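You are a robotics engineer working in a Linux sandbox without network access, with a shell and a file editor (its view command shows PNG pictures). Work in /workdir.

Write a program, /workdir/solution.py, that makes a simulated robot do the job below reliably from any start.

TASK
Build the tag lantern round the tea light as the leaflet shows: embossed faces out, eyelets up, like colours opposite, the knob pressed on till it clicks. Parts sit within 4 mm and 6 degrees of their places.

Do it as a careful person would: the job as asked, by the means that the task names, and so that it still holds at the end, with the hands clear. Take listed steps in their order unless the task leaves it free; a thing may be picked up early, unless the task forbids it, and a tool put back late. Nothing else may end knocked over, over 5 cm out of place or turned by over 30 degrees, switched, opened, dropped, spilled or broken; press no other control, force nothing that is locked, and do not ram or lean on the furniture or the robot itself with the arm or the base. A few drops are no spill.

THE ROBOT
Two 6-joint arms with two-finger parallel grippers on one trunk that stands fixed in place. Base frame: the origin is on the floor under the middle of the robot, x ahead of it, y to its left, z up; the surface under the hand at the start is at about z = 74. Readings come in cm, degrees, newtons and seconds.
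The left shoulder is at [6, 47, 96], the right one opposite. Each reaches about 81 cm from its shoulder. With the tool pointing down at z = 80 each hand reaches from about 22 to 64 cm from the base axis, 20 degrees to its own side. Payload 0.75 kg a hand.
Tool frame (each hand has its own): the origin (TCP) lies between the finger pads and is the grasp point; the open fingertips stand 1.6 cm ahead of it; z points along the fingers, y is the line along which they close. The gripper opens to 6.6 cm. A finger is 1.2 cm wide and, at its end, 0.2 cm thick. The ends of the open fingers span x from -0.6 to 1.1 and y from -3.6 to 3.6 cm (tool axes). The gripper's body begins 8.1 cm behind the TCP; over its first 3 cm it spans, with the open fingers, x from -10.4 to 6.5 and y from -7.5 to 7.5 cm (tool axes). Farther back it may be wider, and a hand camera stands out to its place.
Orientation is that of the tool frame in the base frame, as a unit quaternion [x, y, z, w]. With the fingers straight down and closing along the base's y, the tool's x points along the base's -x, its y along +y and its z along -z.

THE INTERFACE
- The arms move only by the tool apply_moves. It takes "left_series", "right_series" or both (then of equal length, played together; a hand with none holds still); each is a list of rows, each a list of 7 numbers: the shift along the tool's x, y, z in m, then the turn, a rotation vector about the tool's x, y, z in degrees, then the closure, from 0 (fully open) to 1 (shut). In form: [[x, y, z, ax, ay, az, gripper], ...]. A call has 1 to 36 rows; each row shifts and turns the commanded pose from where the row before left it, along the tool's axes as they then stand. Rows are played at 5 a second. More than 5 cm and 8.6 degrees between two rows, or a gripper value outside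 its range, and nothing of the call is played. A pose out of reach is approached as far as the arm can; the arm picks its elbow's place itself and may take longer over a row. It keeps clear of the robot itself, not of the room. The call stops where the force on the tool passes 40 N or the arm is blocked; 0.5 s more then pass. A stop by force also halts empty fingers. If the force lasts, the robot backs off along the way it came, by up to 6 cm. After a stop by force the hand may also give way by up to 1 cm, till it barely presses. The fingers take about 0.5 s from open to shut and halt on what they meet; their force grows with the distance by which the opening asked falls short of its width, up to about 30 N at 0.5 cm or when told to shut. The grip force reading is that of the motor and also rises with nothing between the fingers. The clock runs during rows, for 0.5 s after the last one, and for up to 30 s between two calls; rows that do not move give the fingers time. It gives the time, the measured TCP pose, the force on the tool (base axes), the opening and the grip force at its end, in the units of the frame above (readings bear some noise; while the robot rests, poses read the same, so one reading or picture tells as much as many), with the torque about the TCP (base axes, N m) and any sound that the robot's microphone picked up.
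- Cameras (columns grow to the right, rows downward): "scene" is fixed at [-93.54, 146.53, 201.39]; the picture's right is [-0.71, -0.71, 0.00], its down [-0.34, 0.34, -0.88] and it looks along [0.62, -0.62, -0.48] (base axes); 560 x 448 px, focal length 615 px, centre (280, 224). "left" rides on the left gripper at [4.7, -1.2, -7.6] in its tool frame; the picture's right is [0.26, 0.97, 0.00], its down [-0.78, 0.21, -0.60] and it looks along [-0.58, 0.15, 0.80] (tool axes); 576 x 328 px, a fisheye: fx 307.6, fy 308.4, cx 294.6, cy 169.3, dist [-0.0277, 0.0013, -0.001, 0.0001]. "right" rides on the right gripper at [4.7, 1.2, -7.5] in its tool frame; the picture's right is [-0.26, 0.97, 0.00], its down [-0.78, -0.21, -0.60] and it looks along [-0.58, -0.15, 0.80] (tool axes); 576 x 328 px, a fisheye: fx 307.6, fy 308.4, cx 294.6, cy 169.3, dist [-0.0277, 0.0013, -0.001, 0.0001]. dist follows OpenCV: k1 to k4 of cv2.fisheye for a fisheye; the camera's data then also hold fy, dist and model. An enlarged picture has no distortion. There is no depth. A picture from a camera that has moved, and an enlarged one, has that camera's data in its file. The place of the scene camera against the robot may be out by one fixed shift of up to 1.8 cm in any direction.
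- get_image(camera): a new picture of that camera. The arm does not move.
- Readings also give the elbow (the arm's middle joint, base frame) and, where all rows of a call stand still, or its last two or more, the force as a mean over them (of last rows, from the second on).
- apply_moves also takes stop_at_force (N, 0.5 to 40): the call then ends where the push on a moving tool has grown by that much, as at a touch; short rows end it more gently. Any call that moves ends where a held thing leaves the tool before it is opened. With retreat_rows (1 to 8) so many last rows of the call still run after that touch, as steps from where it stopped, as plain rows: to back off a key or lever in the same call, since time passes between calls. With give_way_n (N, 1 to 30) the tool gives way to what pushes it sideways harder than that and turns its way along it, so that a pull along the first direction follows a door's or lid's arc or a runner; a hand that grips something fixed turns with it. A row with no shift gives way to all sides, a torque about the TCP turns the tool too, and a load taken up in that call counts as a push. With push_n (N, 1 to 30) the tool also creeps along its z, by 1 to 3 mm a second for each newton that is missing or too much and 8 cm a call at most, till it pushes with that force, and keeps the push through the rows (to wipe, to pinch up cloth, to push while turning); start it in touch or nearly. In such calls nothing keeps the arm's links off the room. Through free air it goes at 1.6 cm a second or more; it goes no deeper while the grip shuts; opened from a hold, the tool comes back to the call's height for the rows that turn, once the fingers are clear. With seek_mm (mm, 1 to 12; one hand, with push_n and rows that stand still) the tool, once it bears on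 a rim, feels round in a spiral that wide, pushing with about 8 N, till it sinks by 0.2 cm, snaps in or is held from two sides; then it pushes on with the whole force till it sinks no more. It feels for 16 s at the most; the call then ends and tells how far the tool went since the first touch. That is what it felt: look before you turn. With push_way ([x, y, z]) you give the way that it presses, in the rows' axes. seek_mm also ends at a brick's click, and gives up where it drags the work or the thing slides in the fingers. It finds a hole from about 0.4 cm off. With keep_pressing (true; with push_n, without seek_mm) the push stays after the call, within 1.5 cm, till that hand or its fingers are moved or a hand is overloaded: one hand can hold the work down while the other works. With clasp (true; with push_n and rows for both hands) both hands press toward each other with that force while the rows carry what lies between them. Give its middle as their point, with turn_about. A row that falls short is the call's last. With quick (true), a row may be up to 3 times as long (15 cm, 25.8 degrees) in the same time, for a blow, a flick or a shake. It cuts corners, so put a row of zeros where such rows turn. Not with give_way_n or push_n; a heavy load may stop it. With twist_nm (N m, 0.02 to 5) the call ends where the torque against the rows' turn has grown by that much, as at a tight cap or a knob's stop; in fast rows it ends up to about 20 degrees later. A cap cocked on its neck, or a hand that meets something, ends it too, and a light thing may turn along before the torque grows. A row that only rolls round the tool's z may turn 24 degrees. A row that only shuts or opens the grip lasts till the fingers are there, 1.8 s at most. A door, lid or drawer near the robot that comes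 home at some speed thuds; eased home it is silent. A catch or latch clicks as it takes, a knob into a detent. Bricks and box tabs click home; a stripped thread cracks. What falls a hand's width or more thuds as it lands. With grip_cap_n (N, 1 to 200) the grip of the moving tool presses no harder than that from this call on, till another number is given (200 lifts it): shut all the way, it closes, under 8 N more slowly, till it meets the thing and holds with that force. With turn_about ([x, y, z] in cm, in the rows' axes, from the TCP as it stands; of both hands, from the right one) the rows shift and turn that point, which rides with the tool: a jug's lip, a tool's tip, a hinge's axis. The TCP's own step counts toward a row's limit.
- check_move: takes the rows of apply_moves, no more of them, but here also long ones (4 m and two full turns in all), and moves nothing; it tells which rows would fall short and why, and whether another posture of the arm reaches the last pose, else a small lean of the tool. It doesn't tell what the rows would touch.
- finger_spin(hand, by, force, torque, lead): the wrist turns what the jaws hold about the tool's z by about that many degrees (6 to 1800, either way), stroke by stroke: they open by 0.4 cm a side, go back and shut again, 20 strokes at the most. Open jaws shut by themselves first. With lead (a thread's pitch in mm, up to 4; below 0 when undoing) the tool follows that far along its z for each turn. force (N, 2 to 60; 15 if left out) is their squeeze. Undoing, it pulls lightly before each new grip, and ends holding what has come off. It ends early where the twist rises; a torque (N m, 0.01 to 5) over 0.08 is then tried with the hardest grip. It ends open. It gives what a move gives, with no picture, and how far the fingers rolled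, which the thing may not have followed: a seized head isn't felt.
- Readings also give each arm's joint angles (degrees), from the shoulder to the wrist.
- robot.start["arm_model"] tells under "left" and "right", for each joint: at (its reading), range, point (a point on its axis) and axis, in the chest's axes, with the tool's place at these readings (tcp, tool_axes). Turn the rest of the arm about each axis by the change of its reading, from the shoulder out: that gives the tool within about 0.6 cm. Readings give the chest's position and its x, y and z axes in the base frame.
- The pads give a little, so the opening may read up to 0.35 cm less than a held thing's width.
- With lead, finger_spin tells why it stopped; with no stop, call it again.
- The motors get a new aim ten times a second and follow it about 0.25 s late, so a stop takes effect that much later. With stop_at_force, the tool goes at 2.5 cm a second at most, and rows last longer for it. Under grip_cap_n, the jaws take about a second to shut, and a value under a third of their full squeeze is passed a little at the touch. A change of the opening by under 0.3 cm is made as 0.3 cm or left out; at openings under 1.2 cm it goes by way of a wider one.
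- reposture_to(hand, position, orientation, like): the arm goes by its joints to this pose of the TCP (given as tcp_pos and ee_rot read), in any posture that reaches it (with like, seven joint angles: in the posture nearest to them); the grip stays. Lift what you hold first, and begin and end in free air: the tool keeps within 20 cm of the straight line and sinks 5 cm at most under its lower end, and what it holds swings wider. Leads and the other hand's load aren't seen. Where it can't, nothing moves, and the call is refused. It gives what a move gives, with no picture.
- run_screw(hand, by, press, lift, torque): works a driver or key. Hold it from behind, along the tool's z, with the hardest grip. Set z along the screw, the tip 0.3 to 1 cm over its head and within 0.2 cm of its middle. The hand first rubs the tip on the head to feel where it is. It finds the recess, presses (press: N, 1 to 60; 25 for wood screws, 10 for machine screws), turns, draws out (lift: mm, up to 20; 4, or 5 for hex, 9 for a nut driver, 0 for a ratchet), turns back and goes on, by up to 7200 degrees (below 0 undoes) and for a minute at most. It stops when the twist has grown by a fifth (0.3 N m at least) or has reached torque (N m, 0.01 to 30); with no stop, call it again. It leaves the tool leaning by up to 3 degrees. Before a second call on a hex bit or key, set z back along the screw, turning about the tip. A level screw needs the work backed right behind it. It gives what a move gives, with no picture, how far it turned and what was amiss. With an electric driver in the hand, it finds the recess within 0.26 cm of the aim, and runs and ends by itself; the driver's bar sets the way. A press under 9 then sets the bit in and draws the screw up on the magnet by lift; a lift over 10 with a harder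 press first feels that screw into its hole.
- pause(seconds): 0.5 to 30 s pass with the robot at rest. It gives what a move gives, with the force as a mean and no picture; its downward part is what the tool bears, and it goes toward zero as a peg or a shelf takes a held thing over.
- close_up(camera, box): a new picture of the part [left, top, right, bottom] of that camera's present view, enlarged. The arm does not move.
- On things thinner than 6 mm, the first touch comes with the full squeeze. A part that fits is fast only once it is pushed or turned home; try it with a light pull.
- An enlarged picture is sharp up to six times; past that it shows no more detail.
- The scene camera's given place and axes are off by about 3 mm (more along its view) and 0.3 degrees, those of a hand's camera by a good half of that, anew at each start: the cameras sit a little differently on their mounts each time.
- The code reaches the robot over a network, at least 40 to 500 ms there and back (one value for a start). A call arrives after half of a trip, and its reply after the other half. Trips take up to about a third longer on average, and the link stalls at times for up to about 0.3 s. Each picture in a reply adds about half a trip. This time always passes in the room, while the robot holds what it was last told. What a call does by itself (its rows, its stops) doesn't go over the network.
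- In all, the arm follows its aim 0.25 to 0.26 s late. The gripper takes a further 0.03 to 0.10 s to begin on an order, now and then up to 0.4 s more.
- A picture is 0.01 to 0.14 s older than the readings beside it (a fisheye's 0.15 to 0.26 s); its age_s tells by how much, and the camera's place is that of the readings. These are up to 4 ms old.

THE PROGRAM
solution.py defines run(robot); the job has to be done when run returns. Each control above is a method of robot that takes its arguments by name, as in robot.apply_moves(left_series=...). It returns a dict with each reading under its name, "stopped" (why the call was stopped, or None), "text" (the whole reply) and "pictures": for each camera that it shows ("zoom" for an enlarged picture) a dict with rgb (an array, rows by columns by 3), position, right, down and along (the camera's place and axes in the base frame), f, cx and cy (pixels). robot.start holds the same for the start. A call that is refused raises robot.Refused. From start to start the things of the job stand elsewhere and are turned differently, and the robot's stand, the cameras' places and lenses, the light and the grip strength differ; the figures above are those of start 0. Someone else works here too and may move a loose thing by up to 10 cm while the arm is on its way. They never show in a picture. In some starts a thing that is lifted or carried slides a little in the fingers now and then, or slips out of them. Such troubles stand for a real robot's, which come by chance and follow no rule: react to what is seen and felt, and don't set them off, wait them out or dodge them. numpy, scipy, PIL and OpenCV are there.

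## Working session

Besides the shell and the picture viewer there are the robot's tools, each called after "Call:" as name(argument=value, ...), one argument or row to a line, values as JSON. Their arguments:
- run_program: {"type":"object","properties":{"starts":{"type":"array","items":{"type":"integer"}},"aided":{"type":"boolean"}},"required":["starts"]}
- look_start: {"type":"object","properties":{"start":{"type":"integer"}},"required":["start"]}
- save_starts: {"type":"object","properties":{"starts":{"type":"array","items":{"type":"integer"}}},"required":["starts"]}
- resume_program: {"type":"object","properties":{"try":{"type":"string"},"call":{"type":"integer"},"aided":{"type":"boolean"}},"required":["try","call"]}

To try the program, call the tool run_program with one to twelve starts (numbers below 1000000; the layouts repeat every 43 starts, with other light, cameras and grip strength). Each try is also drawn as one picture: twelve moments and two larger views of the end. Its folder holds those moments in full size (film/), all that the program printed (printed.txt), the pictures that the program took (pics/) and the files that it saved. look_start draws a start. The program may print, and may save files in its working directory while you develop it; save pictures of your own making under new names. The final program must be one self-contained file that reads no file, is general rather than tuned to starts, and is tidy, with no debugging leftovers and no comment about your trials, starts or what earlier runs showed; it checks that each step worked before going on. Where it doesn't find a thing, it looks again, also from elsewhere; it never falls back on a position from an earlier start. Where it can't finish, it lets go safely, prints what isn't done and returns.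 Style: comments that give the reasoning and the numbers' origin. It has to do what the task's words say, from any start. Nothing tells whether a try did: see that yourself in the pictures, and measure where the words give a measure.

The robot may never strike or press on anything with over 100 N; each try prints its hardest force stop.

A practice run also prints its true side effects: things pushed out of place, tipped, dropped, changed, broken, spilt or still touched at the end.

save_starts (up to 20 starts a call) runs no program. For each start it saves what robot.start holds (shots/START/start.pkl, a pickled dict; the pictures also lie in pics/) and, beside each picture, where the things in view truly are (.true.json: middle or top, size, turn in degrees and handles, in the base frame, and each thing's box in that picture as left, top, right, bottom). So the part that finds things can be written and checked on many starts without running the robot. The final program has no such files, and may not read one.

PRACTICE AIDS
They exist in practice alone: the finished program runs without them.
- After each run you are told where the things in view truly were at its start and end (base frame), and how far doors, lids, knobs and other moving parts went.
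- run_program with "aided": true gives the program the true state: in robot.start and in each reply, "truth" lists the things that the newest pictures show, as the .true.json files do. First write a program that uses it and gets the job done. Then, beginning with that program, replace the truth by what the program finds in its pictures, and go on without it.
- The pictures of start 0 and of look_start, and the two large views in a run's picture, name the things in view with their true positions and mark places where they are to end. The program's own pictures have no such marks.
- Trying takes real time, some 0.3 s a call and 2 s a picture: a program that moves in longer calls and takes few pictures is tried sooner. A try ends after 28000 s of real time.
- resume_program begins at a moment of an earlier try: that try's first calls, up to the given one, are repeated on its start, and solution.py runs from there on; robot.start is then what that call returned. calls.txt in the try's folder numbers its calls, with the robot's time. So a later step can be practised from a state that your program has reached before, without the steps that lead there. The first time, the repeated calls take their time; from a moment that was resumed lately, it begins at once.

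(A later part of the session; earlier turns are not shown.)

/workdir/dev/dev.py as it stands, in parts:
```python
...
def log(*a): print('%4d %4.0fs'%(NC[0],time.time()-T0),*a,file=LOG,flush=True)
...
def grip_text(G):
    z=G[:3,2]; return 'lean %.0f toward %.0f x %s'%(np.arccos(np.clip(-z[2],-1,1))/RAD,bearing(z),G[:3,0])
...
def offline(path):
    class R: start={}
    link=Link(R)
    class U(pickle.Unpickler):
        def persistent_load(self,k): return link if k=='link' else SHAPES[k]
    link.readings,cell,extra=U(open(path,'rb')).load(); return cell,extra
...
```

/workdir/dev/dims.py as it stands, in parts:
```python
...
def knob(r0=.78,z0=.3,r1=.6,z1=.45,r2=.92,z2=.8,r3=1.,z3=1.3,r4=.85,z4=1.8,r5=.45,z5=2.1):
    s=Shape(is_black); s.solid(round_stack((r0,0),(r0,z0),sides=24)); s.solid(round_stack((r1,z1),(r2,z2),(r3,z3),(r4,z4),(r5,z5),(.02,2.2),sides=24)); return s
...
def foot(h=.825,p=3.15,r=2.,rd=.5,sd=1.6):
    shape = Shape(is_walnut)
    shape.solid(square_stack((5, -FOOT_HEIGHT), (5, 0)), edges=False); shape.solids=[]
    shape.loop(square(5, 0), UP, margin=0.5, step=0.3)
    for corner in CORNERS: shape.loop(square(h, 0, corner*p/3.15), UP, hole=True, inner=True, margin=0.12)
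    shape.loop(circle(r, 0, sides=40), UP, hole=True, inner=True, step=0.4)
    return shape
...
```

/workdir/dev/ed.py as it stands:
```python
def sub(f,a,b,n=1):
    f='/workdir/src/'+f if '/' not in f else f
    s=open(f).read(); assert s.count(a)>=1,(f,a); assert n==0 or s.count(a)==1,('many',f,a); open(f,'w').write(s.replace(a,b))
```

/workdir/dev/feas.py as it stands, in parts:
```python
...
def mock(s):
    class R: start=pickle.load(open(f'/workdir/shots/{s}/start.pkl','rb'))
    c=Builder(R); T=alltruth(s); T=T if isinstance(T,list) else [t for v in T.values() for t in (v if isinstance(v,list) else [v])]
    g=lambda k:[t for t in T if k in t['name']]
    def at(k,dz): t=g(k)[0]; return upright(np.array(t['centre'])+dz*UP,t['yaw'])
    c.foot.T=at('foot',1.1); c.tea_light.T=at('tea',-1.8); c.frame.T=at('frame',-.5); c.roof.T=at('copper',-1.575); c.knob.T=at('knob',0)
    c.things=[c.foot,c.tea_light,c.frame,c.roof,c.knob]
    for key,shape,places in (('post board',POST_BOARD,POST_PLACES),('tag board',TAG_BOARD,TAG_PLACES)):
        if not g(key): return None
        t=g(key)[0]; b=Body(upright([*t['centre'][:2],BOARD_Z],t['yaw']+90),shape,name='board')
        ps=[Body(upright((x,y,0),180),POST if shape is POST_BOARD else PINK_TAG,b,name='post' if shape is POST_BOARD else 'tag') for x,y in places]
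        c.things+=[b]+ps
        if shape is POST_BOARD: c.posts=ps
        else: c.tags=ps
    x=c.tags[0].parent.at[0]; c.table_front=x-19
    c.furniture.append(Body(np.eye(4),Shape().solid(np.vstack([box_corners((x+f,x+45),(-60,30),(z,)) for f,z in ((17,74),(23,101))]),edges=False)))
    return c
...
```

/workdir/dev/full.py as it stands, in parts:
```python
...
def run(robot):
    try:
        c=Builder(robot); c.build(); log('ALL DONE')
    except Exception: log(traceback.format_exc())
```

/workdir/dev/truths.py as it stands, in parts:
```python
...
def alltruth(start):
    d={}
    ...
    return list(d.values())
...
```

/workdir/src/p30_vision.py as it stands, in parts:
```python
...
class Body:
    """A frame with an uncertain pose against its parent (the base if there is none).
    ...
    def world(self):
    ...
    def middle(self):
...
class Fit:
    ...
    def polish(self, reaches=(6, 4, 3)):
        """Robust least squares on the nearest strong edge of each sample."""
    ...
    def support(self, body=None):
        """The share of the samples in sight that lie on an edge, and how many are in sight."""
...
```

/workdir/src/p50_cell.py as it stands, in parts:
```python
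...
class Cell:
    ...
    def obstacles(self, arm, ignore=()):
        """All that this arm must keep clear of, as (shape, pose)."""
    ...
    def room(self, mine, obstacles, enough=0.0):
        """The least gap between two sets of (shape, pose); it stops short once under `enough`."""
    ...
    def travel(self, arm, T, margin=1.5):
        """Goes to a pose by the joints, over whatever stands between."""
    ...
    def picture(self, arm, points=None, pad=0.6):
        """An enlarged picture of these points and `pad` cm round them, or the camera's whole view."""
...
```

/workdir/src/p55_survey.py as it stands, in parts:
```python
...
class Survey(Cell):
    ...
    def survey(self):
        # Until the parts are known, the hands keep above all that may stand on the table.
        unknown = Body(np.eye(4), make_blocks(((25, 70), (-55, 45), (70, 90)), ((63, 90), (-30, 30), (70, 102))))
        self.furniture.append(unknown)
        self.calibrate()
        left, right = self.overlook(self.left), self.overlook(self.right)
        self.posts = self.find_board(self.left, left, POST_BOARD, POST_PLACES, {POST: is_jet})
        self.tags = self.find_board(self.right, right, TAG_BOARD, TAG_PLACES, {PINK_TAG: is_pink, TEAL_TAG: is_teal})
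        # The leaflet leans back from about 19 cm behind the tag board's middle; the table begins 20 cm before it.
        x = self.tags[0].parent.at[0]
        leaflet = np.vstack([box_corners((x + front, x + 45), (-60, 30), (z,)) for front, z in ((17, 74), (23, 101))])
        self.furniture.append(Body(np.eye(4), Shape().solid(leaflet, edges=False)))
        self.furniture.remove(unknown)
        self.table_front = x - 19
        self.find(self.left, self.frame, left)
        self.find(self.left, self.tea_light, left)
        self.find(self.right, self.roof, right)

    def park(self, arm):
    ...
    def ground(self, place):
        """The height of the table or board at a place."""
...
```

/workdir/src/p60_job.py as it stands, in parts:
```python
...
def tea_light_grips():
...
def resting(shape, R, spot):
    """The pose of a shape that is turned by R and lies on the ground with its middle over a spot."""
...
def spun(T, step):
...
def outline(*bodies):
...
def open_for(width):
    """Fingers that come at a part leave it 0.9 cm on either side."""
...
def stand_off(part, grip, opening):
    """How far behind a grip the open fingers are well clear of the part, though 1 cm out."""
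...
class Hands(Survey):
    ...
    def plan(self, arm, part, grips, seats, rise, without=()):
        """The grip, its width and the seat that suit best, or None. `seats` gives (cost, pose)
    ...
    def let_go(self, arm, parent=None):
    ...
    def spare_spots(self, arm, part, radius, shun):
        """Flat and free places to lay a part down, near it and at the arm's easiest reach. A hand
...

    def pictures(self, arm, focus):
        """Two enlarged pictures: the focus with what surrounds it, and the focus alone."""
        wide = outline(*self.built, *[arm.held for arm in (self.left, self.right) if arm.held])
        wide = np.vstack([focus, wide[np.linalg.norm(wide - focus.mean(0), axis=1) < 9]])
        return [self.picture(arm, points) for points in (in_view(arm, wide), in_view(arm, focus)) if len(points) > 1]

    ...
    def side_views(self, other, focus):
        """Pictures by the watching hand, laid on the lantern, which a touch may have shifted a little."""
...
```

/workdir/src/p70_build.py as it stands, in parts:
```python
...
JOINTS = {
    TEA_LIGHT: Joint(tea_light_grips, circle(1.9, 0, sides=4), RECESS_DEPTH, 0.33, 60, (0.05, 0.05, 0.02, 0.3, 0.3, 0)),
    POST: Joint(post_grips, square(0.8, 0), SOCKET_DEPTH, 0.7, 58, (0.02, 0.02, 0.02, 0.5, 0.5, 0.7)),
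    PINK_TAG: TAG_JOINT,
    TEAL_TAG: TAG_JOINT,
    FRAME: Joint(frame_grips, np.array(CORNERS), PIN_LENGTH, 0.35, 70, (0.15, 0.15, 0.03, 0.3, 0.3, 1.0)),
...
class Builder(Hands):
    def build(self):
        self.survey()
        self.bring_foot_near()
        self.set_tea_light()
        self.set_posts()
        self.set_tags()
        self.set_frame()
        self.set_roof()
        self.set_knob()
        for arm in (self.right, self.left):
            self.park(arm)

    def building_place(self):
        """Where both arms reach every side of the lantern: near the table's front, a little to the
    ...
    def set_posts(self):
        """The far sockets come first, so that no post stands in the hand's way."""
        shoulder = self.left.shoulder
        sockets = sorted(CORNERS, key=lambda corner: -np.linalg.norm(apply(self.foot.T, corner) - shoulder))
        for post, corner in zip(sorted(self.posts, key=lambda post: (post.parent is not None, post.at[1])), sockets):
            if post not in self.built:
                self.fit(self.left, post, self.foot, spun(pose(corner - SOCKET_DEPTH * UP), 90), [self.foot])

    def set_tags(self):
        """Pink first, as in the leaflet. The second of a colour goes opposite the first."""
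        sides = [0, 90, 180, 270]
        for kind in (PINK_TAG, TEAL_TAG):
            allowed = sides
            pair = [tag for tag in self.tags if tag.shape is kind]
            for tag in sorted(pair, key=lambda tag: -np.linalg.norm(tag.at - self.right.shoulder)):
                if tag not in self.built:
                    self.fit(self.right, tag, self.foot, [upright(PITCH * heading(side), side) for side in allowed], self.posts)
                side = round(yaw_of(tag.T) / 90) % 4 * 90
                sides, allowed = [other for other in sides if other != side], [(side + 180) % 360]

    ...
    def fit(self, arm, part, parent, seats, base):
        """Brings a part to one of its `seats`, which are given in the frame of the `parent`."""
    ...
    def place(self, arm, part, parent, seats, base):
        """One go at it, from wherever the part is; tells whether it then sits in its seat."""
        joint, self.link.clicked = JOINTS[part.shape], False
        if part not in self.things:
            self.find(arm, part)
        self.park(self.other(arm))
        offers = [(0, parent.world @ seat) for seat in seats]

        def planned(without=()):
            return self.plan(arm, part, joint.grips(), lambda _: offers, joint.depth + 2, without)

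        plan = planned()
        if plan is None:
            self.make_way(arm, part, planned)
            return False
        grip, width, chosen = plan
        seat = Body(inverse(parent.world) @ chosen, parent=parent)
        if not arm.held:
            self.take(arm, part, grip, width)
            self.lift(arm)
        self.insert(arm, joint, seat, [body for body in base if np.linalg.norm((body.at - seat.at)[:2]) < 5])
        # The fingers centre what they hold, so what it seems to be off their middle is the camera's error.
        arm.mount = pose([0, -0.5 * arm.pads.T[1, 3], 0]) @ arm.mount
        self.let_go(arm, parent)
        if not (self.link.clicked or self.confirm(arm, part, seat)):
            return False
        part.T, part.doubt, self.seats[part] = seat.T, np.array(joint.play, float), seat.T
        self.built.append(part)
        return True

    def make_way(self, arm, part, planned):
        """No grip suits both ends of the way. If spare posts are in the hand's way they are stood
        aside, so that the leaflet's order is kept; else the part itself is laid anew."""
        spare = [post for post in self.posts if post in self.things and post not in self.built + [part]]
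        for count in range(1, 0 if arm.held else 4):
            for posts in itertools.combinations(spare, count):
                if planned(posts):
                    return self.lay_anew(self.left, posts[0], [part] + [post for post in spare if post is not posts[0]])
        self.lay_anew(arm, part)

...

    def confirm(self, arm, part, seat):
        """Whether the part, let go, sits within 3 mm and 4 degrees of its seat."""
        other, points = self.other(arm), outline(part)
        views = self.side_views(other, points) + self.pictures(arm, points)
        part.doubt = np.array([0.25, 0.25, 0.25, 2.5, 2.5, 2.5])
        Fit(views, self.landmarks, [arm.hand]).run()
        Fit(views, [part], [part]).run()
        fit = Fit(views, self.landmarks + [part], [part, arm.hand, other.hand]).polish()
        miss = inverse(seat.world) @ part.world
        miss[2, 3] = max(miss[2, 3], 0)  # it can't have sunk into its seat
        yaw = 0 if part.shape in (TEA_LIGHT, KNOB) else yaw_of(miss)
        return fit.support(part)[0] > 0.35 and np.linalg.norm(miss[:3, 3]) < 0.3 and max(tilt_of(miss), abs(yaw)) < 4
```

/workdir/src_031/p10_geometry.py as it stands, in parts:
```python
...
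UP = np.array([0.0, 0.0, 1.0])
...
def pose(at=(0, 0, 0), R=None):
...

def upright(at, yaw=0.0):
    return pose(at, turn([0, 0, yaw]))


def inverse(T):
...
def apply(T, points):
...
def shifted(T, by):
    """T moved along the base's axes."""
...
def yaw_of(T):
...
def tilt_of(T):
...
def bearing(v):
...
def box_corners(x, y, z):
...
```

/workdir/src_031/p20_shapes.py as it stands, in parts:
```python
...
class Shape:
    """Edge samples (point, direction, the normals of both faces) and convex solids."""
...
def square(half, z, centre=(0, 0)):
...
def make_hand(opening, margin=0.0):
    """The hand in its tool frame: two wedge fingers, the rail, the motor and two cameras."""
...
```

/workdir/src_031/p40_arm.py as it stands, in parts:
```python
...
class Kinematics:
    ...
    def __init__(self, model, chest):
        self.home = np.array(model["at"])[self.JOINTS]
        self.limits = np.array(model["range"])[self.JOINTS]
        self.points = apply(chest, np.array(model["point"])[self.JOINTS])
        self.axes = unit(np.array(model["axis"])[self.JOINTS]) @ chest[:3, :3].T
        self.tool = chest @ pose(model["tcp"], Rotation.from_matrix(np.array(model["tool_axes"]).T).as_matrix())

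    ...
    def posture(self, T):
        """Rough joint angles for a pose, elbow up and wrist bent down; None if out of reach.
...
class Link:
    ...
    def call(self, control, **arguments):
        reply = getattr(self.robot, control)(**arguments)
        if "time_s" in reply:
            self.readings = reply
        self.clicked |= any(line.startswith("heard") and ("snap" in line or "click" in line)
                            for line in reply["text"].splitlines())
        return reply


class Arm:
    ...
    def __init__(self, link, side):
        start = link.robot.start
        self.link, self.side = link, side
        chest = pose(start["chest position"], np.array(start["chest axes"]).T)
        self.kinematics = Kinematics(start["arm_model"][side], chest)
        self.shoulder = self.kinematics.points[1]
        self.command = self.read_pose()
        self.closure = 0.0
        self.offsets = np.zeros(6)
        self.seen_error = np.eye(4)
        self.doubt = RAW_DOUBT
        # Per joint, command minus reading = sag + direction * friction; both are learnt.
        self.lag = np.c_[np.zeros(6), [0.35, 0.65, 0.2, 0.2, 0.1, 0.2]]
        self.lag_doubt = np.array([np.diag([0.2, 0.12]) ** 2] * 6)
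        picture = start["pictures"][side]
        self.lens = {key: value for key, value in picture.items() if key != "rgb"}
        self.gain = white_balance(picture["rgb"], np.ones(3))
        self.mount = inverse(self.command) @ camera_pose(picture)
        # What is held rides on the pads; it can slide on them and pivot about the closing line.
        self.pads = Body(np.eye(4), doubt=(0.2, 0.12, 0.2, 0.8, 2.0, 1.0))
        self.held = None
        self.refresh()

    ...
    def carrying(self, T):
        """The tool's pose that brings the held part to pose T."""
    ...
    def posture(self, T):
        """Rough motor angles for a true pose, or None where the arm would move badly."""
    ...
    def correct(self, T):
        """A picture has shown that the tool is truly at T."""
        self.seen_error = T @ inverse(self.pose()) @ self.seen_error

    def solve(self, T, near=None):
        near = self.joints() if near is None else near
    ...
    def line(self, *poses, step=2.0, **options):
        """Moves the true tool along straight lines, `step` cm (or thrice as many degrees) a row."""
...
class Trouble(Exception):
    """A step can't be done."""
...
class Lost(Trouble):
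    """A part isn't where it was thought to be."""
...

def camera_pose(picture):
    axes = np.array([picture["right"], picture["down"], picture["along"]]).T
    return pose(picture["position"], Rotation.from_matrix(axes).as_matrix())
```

```bash
cd /workdir; grep "plan \|board\|offsets" runs/032_start3/log.txt | uniq | head -14 | cut -c1-220; cd dev; cat > f4.py <<'E'
from dev import *
c,_=offline('/workdir/runs/032_start23/fail_95_plan.pkl'); part=c.tea_light; arm=c.left
print(part.at,tilt_of(part.T),bearing(part.T[:3,2]),apply(inverse(c.posts[0].parent.T),part.at),arm.offsets,c.table_front)
obs=c.obstacles(arm,[part,*c.posts])
for cost,g,w in tea_light_grips():
    T=part.world@g; far=stand_off(part,g,open_for(w))
    st=[(T,open_for(w)),(shifted(T,4*UP),3.8),(T@pose([0,0,-far]),open_for(w))]
    ps=[arm.posture(t) is not None for t,_ in st]
    if ps[0]: print(grip_text(T),ps,[[round(c.room([(make_hand(o),t)],[ob],-9),1) for ob in obs if c.room([(make_hand(o),t)],[ob],-9)<.3] for t,o in st])
E
python f4.py | head -40; rm -f log.txt moves.txt
```

```text
  28   36s offsets [ 0.53  0.12 -0.38  2.82 -3.54  0.76] [ 0.15  0.02  0.21 -3.96  0.34 -3.43] misfit 1.0 foot at [49.93 -7.91 75.1 ] yaw 94 tilt 0.0 | err [ 0.13 -1.21  0.  ] yaw -1 true tilt 0
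  45   52s board [0.96, 0.87, 0.91, 0.85] post at [59.06 15.17 81.5 ] yaw -167 tilt 0.0 | err [ 0.76 -1.43  0.  ] yaw -1 true tilt 0 post at [55.04 32.71 81.5 ] yaw -167 tilt 0.0 | err [ 0.94 -1.39 -0.  ] yaw -1 true til
  48   56s board [0.67, 0.64, 0.64, 0.48] tag at [ 49.15 -33.94  80.21] yaw -178 tilt 0.0 | err [-0.05 -0.84  0.01] yaw -0 true tilt 90 tag at [ 54.84 -22.78  80.22] yaw -178 tilt 0.0 | err [ 0.04 -0.88  0.02] yaw -0 tru
  65   79s plan right foot pick lean 0 toward 0 x [ 0.08 -1.    0.  ] seat lean 0 toward 0 x [ 0.17 -0.98  0.  ] [35.  -6.  76.2] tilt 0 q [ 44.  55.  55.   4.  69. -47.] [ 57.  39.  87.   4.  53. -39.]
  83   96s plan left tea light pick lean 15 toward -38 x [-0.75  0.62 -0.25] seat lean 15 toward -60 x [-0.48  0.84 -0.26] [35.53 -6.99 75.7 ] tilt 0 q [34. 38. 90. -1. 41. -7.] [61. 54. 57. -3. 58.  1.]
 127  133s plan NONE post
 127  134s plan left post pick lean 40 toward 13 x [-0.75 -0.17 -0.64] seat lean 40 toward 60 x [-0.38 -0.66 -0.64] [46.13 28.   74.8 ] tilt 0 q [ 40.  53.  68. -51.  48.  84.] [ 41.  40.  95. -47.  67. 128.]
 146  148s plan left post pick lean 20 toward -30 x [-0.81  0.47 -0.34] seat lean 20 toward -80 x [-0.17  0.93 -0.34] [39.15 -9.52 74.6 ] tilt 0 q [ 24.  22. 114.   2.  28. -10.] [ 57.  63.  36.   6.  67. -26.]
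 181  182s plan left post pick lean 30 toward 13 x [-0.84 -0.2  -0.5 ] seat lean 30 toward -80 x [-0.15  0.85 -0.5 ] [ 32.66 -10.68  74.6 ] tilt 0 q [ 34.  44.  78. -37.  45.  69.] [ 62.  51.  66.  12.  39. -28.]
 216  217s plan left post pick lean 20 toward 14 x [-0.91 -0.23 -0.34] seat lean 20 toward -80 x [-0.17  0.92 -0.34] [37.81 -3.48 74.6 ] tilt 0 q [ 26.  38.  84. -22.  48.  52.] [ 55.  47.  68.   8.  52. -32.]
 255  257s plan left post pick lean 20 toward 13 x [-0.92 -0.21 -0.34] seat lean 20 toward -80 x [-0.17  0.93 -0.34] [31.72 -4.34 74.6 ] tilt 0 q [ 20.  32.  95. -21.  41.  46.] [ 61.  42.  77.   6.  46. -25.]
 313  315s plan right tag pick lean 0 toward 47 x [ 0.03 -1.   -0.  ] seat lean 0 toward -141 x [-0.98 -0.19  0.  ] [34.87 -3.67 76.2 ] tilt 0 q [ 15.  37.  74.   4.  68. -73.] [56. 39. 69.  4. 72. 49.]
 426  419s plan right tag pick lean 0 toward 48 x [-0.02  1.    0.  ] seat lean 0 toward 175 x [-0.98 -0.19  0.  ] [36.2  -9.82 76.2 ] tilt 0 q [ 29.  34.  81.   4.  65. 121.] [51. 30. 83.  4. 66. 43.]
 508  521s plan right tag pick lean 2 toward -112 x [-0.98 -0.19  0.02] seat lean 0 toward 155 x [-0.98 -0.19  0.  ] [36.13 -9.83 76.2 ] tilt 0 q [51. 32. 81.  3. 69. 44.] [51. 30. 83.  4. 66. 44.]
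[53.28 14.71 74.4 ] 20.85469837797574 -11.043672342812698 [13.67 -9.71 -0.4 ] [ 1.68  0.32 -0.09 -6.98 -0.24  1.21] 21.536200614877316
lean 10 toward 22 x [-0.99  0.02 -0.17] [True, True, True] [[np.float64(-4.3)], [np.float64(-3.5)], [np.float64(-2.1)]]
lean 25 toward 8 x [-0.91  0.04 -0.41] [True, True, True] [[np.float64(-0.1)], [], []]
lean 16 toward 60 x [-0.94 -0.28 -0.2 ] [True, True, True] [[np.float64(-4.8)], [np.float64(-3.9)], [np.float64(-2.7)]]
lean 29 toward 39 x [-0.87 -0.21 -0.45] [True, True, True] [[np.float64(-0.8)], [np.float64(0.0)], []]
lean 29 toward -118 x [-0.31  0.88 -0.35] [True, True, True] [[np.float64(-4.1)], [np.float64(-3.2)], [np.float64(-4.3)]]
lean 41 toward -102 x [-0.36  0.74 -0.57] [True, True, True] [[np.float64(-3.5)], [np.float64(-2.6)], [np.float64(-3.3)]]
lean 22 toward -101 x [-0.58  0.77 -0.26] [True, True, True] [[np.float64(-3.4)], [np.float64(-2.5)], [np.float64(-2.6)]]
lean 34 toward -82 x [-0.57  0.65 -0.49] [True, True, True] [[np.float64(-1.3)], [np.float64(-0.4)], [np.float64(0.2)]]
lean 10 toward -148 x [-0.78  0.62  0.06] [True, True, True] [[np.float64(-7.2)], [np.float64(-6.3)], [np.float64(-6.8)]]
lean 15 toward -78 x [-0.79  0.58 -0.2 ] [True, True, True] [[np.float64(-4.4)], [np.float64(-3.6)], [np.float64(-2.9)]]
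lean 28 toward -57 x [-0.75  0.49 -0.44] [True, True, True] [[np.float64(-1.2)], [np.float64(-0.4)], []]
lean 6 toward -171 x [-0.94  0.33  0.1 ] [True, True, False] [[np.float64(-8.2)], [np.float64(-7.3)], [np.float64(-7.5)]]
lean 10 toward -37 x [-0.94  0.31 -0.16] [True, True, True] [[np.float64(-4.8)], [np.float64(-3.9)], [np.float64(-2.7)]]
lean 25 toward -26 x [-0.87  0.28 -0.41] [True, True, True] [[np.float64(-0.8)], [np.float64(0.1)], []]
```

```bash
cd /workdir/dev; cat truths.py; python - <<'E'
from load import *
from truths import alltruth
import json,re
for s in range(32):
    T=alltruth(s); T=T if isinstance(T,list) else [t for v in T.values() for t in (v if isinstance(v,list) else [v])]
    L=[t for t in T if 'lantern leaflet' in t['name']]; B=[t for t in T if 'tag board' in t['name']]
    if L and B: print(s,np.round(np.subtract(L[0]['centre'],B[0]['centre']),1),L[0]['centre'],L[0]['size'],L[0]['yaw'],L[0]['tilt'],L[0].get('foot_top_z'))
E
cd ..; python mont.py /tmp/m.png 2 1.0 shots/23/pics/000_scene.png runs/032_start23/film/11*.png; ls runs/032_start23 | grep over
```

```text
import json,glob,numpy as np
def alltruth(start):
    d={}
    for f in glob.glob(f'/workdir/shots/{start}/pics/*.true.json'):
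        x=json.load(open(f)); x=x if isinstance(x,list) else x.get('things',x)
        for t in x: d[(t['name'],tuple(t['centre']))]=t
    return list(d.values())
if __name__=='__main__':
    for nm in ('foot','tea','frame','copper','knob','grooved','pierced','leaflet','board'):
        A=np.array([t['centre']+[t['tilt']] for s in range(32) for t in alltruth(s) if nm in t['name'] and not (nm=='leaflet' and t['centre'][1]>50)])
        print(nm,len(A),A.min(0),A.max(0))
    print({t['name'] for s in range(32) for t in alltruth(s)})
7 [32.3 24.4 11.8] [71.4, -2.6, 87.3] [42.0, 19.3, 26.5] -76.0 0 [74.0, 100.5]
10 [31.7 23.5 11.8] [76.7, -5.0, 87.3] [42.0, 19.3, 26.5] -92.0 0 [74.0, 100.5]
12 [30.3 31.4 11.8] [75.0, 5.5, 87.3] [42.0, 19.3, 26.5] -101.0 0 [74.0, 100.5]
16 [28.7 28.1 11.8] [78.6, 1.3, 87.3] [42.0, 19.3, 26.5] -94.0 0 [74.0, 100.5]
30 [31.3 23.9 11.8] [75.4, -2.1, 87.3] [42.0, 19.3, 26.5] -85.0 0 [74.0, 100.5]
v0027_007_over.jpg
v0034_008_over.jpg
v0064_019_over.jpg
```

View /tmp/m.png

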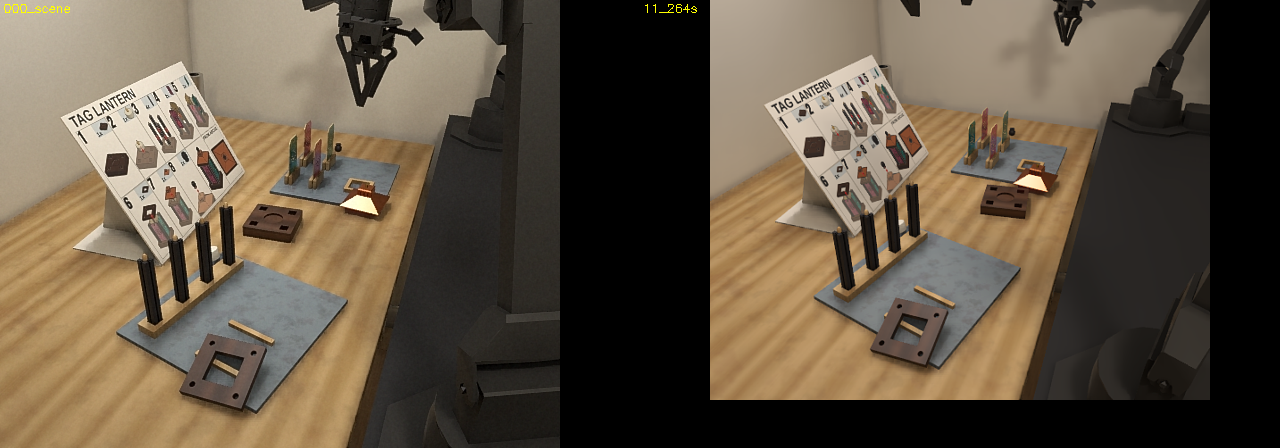

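```bash
cd /workdir; grep -E "^6(0[5-9]|1[0-9]|2[0-4]) apply" runs/032_start12/moves.txt | cut -c1-210; awk '$1>=597 && $1<=650' runs/032_start12/log.txt | grep -v "settled\|side " | cut -c1-200 | head -8; grep -h "left the tool\|STOP" runs/03*/moves.txt | cut -c1-250 | head
```

```text
605 apply_moves right 3 {} t 1127.0 [38.89, -6.23, 86.35] q [52.0, 39.1, 0.0, 68.8, -2.4, 71.2, -45.3] F [2.3, 1.7, 1.6] op 2.0  []
606 apply_moves right 2 {} t 1128.3 [38.81, -6.3, 86.15] q [52.0, 39.1, 0.0, 69.2, -2.4, 71.0, -45.2] F [4.6, 5.1, 0.4] op 2.0  []
607 apply_moves right 2 {} t 1129.6 [38.79, -6.17, 86.39] q [52.0, 39.1, 0.0, 68.8, -2.1, 71.4, -45.3] F [-4.2, -5.4, -2.3] op 2.0  []
608 apply_moves right 2 {} t 1130.8 [38.67, -6.27, 86.17] q [52.1, 39.1, 0.0, 69.2, -2.2, 71.2, -45.3] F [1.1, 1.1, -0.3] op 2.0  []
609 apply_moves right 2 {} t 1132.5 [38.59, -6.25, 86.28] q [52.1, 39.0, 0.0, 69.1, -2.2, 71.5, -45.6] F [-1.3, -2.0, 2.6] op 0.08  []
610 apply_moves right 18 {} t 1137.0 [38.58, -6.2, 98.9] q [52.2, 35.5, 0.0, 50.8, -2.0, 93.7, -46.5] F [-7.2, -9.2, -6.0] op 0.08  []
611 apply_moves right 2 {} t 1138.3 [38.52, -6.22, 99.52] q [52.2, 36.0, 0.0, 48.8, -2.0, 95.7, -46.7] F [-7.3, -10.3, -5.5] op 0.08  []
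612 apply_moves right 3 {} t 1139.8 [38.4, -6.07, 100.01] q [51.4, 36.5, 0.0, 46.9, 0.5, 97.3, -46.7] F [-7.6, -7.6, -6.9] op 0.08  []
613 apply_moves right 2 {} t 1141.1 [38.51, -6.15, 98.59] q [51.2, 36.2, 0.0, 50.2, 0.6, 94.3, -46.4] F [8.5, 11.9, 0.5] op 0.08  []
614 apply_moves left 36 {} t 1149.7 [34.74, 26.37, 118.5] q [43.5, -1.1, 0.0, 68.3, -14.7, 106.3, -8.7] F [-4.4, 4.3, -5.0] op 2.8  []
615 apply_moves left 36 {} t 1157.8 [27.96, 0.12, 101.03] q [79.0, 18.3, 0.0, 85.8, -45.4, 62.2, -3.8] F [0.4, -1.3, 2.5] op 2.8  ['heard: thud']
616 apply_moves left 3 {} t 1159.3 [27.98, 0.25, 98.01] q [78.9, 19.7, 0.0, 89.6, -47.7, 58.5, 0.7] F [-1.2, -0.3, 2.8] op 2.8  []
621 apply_moves right 2 {} t 1164.3 [38.11, -5.71, 98.98] q [52.2, 36.5, 0.0, 48.9, -0.1, 95.2, -40.6] F [-6.8, -9.9, -3.5] op 0.08  []
622 apply_moves right 2 {} t 1165.6 [38.26, -5.63, 97.71] q [52.2, 37.1, 0.0, 50.2, -0.3, 93.7, -40.2] F [-0.1, 0.2, 2.4] op 0.08  []
 597  632s confirm False [0.63 0.02 0.  ] [-0.1 -2.7 -0.2] [ 0.99 92.  ] tag at [38.67 -5.67 81.6 ] yaw 9 tilt 2.7 | err [ 0.07  0.13 -0.  ] yaw -1 true tilt 90
 599  636s plan right tag pick lean 3 toward 6 x [ 0.16 -0.99  0.  ] seat lean 0 toward 26 x [ 0.16 -0.99 -0.  ] [38.3  -5.77 76.2 ] tilt 0 q [ 52.  38.  70.  -1.  70. -45.] [ 51.  39.  68.   1.  73. 
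 605  640s   at grip [ 0.64 79.  ] tag at [38.72 -5.65 81.62] yaw 10 tilt 2.9 | err [0.12 0.15 0.02] yaw 0 true tilt 90
 609  642s took [ 0. 79.] open 0.08 F [-1.3, -2.0, 2.6] tag at [38.62 -5.75 81.72] yaw 10 tilt 2.8 | err [0.02 0.05 0.02] yaw -1 true tilt 88
 610  646s   touchy line miss [-0.05 -0.06 -0.37 -0.3   0.36 -0.02] F [-7.2, -9.2, -6.0] 
 620  666s   measure rel [ 0.25 -0.32  1.84] [1.4 0.1 5.2] grooves [[-0.5, -2.86], [0.07, 3.41]] sup [0.82, 0.89, 0.9, 0.84, 0.92, 0.86] pads [-0.09  0.02  0.06] [ 0.1 -1.1 -0.1] tops [[0.01, 0.0], [0
 622  668s   touchy line miss [ 0.04  0.13  0.25  0.15 -0.39  0.12] F [-0.1, 0.2, 2.4] 
 626  671s   measure rel [0.14 0.14 0.52] [ 0.2 -0.3  0.3] grooves [[-0.16, -3.29], [-0.13, 3.0]] sup [0.9, 0.91, 0.9, 0.86, 0.92, 0.83] pads [-0.08  0.03  0.  ] [ 0.2 -1.2 -0.1] tops [[0.02, 0.02], [
```

```bash
cd /workdir/dev; cat >> ed.py <<'E'
def cut(f,a,b,new):
    f='/workdir/src/'+f; s=open(f).read(); i=s.index(a); j=s.index(b,i) if b else len(s); open(f,'w').write(s[:i]+new+s[j:])
E
python - <<'E'
from ed import *
sub('p10_geometry.py','''def upright(at''','''def rigid(at, axes):
    """A pose from axes that rounding has left not quite square."""
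    return pose(at, Rotation.from_matrix(np.transpose(axes)).as_matrix())


def upright(at''')
sub('p40_arm.py','''chest @ pose(model["tcp"], Rotation.from_matrix(np.array(model["tool_axes"]).T).as_matrix())''','''chest @ rigid(model["tcp"], model["tool_axes"])''')
sub('p40_arm.py','''pose(start["chest position"], np.array(start["chest axes"]).T)''','''rigid(start["chest position"], start["chest axes"])''')
sub('p40_arm.py','''inverse(self.command) @ camera_pose(picture)''','''inverse(self.command) @ rigid(picture["position"], [picture[axis] for axis in ("right", "down", "along")])''')
cut('p40_arm.py','\n\ndef camera_pose',None,'')
sub('p40_arm.py','''        self.seen_error = T @ inverse(self.pose()) @ self.seen_error
''','''        error = T @ inverse(self.pose()) @ self.seen_error
        self.seen_error = rigid(error[:3, 3], error[:3, :3].T)  # else rounding would treble each time
''')
cut('p55_survey.py','        # The leaflet leans back','        self.furniture.append(Body(np.eye(4), Shape()','''        # The leaflet's nearest end stands 15 cm or more behind the tag board's middle, and it leans
        # back by 29 degrees. The table begins 20 cm before that middle.
        x = self.tags[0].parent.at[0]
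        leaflet = np.vstack([box_corners((x + front, x + 45), (-60, 30), (z,)) for front, z in ((15, 74), (29.5, 101))])
''')
cut('p70_build.py','        for post, corner in zip(','    def set_tags','''        for corner in sockets:
            seats = spun(pose(corner - SOCKET_DEPTH * UP), 90)
            # Posts that were stood aside go first. One that is far off may suit only a nearer socket.
            spare = sorted((post for post in self.posts if post not in self.built),
                           key=lambda post: (post.parent is not None, post.at[1]))
            post = next((post for post in spare if self.plan_fitting(self.left, post, self.foot, seats)), spare[0])
            self.fit(self.left, post, self.foot, seats, [self.foot])

''')
cut('p70_build.py','''        offers = [(0, parent.world @ seat)''','''        grip, width, chosen = plan''','''        plan = self.plan_fitting(arm, part, parent, seats)
        if plan is None:
            self.make_way(arm, part, parent, seats)
            return False
''')
sub('p70_build.py','''    def make_way(self, arm, part, planned):''','''    def plan_fitting(self, arm, part, parent, seats, without=()):
        joint, offers = JOINTS[part.shape], [(0, parent.world @ seat) for seat in seats]
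        return self.plan(arm, part, joint.grips(), lambda _: offers, joint.depth + 2, without)

    def make_way(self, arm, part, parent, seats):''')
sub('p70_build.py','if planned(posts):','if self.plan_fitting(arm, part, parent, seats, posts):')
cut('p70_build.py','    def confirm(',None,'''    def confirm(self, arm, part, seat):
        """Whether the part, let go, sits in its seat: that explains the pictures as well as any pose
        near by, or else the best pose is within 3 mm and 4 degrees of it."""
        other, points, shares = self.other(arm), outline(part), []
        views = self.side_views(other, points) + self.pictures(arm, points)
        Fit(views, self.landmarks, [arm.hand]).run()
        for T, doubt in ((seat.T, JOINTS[part.shape].play), (part.T, (0.25, 0.25, 0.25, 2.5, 2.5, 2.5))):
            part.T, part.doubt = T, np.array(doubt, float)
            Fit(views, [part], [part]).run()
            shares.append(Fit(views, self.landmarks + [part], [part, arm.hand, other.hand]).polish().support(part)[0])
        if max(shares) < 0.35:
            raise Lost(part)
        # Of a tag in its grooves only the top shows well, so its tilt tells nothing.
        top = pose(TAG_HEIGHT * UP * (part.name == "tag"))
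        miss = inverse(seat.world @ top) @ part.world @ top
        miss[2, 3] = max(miss[2, 3], 0)  # it can't have sunk into its seat
        askew = max(tilt_of(miss) * (part.name != "tag"), abs(yaw_of(miss)) * (part.shape not in (TEA_LIGHT, KNOB)))
        return shares[0] > max(0.6, 0.95 * shares[1]) or (np.linalg.norm(miss[:3, 3]) < 0.3 and askew < 4)
''')
sub('/workdir/dev/feas.py','((17,74),(23,101))','((15,74),(29.5,101))')
E
grep -n camera_pose *.py ../src/*.py; cat > f5.py <<'E'
from feas import *
for s in (23,3):
  c=mock(s); c.foot.T=c.building_place(); part=c.tea_light; B=c.posts[0].parent.T; print(s,B[:2,3],c.tags[0].parent.at[:2])
  seats=spun(pose(-.5*UP),20)
  for x in range(17,-18,-3):
    row=''
    for y in range(17,-18,-2):
        at=apply(B,[x,y,0]); part.T=upright([*at[:2],c.ground(at)])
        if c.room([(TEA_LIGHT,shifted(part.T,.1*UP))],c.obstacles(c.left,[part]),-9)<0: row+=' '; continue
        k=next((k for k in range(4) if any(c.plan_fitting(c.left,part,c.foot,seats,ps) for ps in itertools.combinations(c.posts,k))),'X')
        row+='.' if k==0 else str(k)
    print('%3d'%x,row)
E
time python f5.py; rm -f log.txt moves.txt
```

```text
23 [41.8 26.1] [ 40.  -28.5]
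 17 ....              
 14 ..              ..
 11 ..              ..
  8 ...             ..
  5 ..              ..
  2 ............... ..
 -1 .     .  ...... ..
 -4          ...... ..
 -7          ...... ..
-10 .        ...... ..
-13 .   .. .        ..
-16 ..................
3 [48.  23.4] [ 45.  -27.7]
 17 .......           
 14 ..                
 11 ...               
  8 ..                
  5 ...             ..
  2 .. ............ ..
 -1      ..  ...... ..
 -4      ..  ...... ..
 -7      ..  ...... ..
-10      ..  ...... ..
-13  .       .      ..
-16 ..................
real	0m41.090s
user	0m41.147s
sys	0m0.048s
```

```bash
cd /workdir/dev; sed -i 's/for x in range(17,-18,-3):/for x in (15,14,13,12.3,4.7):/; s/c.ground(at)\])/BOARD_Z])/; s/if c.room(\[(TEA_LIGHT.*$/pass/' f5.py; time python f5.py; rm -f log.txt moves.txt
```

```text
23 [41.8 26.1] [ 40.  -28.5]
 15 .....1XXXXX2211...
 14 .....1XX3332111...
 13 ....X2322222211...
 12 ....22322222211...
  4 ..................
3 [48.  23.4] [ 45.  -27.7]
 15 .......2XXXXXXXXXX
 14 .......23XXXXXXXXX
 13 ......223XXXXXXXXX
 12 ....12333XXXXXXXXX
  4 ..................
real	0m43.356s
user	0m43.457s
sys	0m0.044s
```

```bash
cd /workdir/dev; cat > ../src/p00_head.py <<'E'
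"""Builds the tag lantern round the tea light, in the leaflet's order: foot, tea light, four posts,
two pink tags, two teal tags, frame, roof, knob.

The fits are tight (0.6 mm for a tag) and the arms are soft, with readings that are some millimetres
and degrees off. So nothing rests on a reading alone: edge models of the parts are laid on enlarged
pictures, one hand carries a part while the other watches it, and only the last millimetres are gone
blind. The left hand sets tea light, posts and frame; the right hand sets tags, roof and knob.

Sizes of parts, boards and hands are measured from pictures, unless the robot's data give them.
"""
E
cat > ../src/p80_run.py <<'E'


def run(robot):
    builder = Builder(robot)
    try:
        builder.build()
        print("The lantern is built.")
    except Trouble as trouble:
        print(f"Stopped: {trouble}. Not done: {', '.join(builder.undone())}.")
    builder.clear_hands()
E
python - <<'E'
from ed import *
sub('p70_build.py','''        for arm in (self.right, self.left):
            self.park(arm)

''','''
    def undone(self):
        parts = [self.tea_light, *self.posts, *self.tags, self.frame, self.roof, self.knob]
        return [part.name for part in parts if part not in self.built] + ["the knob's click"]

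    def clear_hands(self):
        """Parks both hands; what one still holds is first laid down on a free spot."""
        for arm in sorted((self.right, self.left), key=lambda arm: arm.held is None):
            for step in (self.put_down, self.park):
                try:
                    step(arm)
                except Trouble as trouble:
                    print(f"Clearing the {arm.side} hand: {trouble}.")

''')
sub('p60_job.py','''    def pictures(self, arm, focus):''','''    def put_down(self, arm):
        """Sets a held part down just as it is held, on a free spot if there's a way to one."""
        part = arm.held
        if part is None:
            return
        for spot in self.spare_spots(arm, part, np.linalg.norm(part.shape.high - part.shape.low) / 2, []):
            seat = resting(part.shape, part.world[:3, :3], spot)
            try:
                self.travel(arm, arm.carrying(shifted(seat, 3 * UP)))
            except Trouble:
                continue
            arm.line(arm.carrying(seat), step=0.4, free=False)
            break
        self.let_go(arm)

    def pictures(self, arm, focus):''')
sub('p40_arm.py','''        reply = getattr(self.robot, control)(**arguments)
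''','''        try:
            reply = getattr(self.robot, control)(**arguments)
        except self.robot.Refused as refusal:
            raise Trouble(f"{control} was refused: {refusal}") from refusal
''')
sub('/workdir/dev/full.py',"c=Builder(robot); c.build(); log('ALL DONE')","c=Builder(robot); c.build(); c.clear_hands(); log('ALL DONE')")
E
cat > make.sh <<'E'
#!/bin/bash
cat /workdir/src/p*.py > /workdir/solution.py; cd /workdir; python -m py_compile solution.py && wc -l solution.py; rm -rf __pycache__
E
chmod +x make.sh; python -c "import dev" && rm -f log.txt moves.txt; cp full.py ../solution.py
```

```text
(no output)
```

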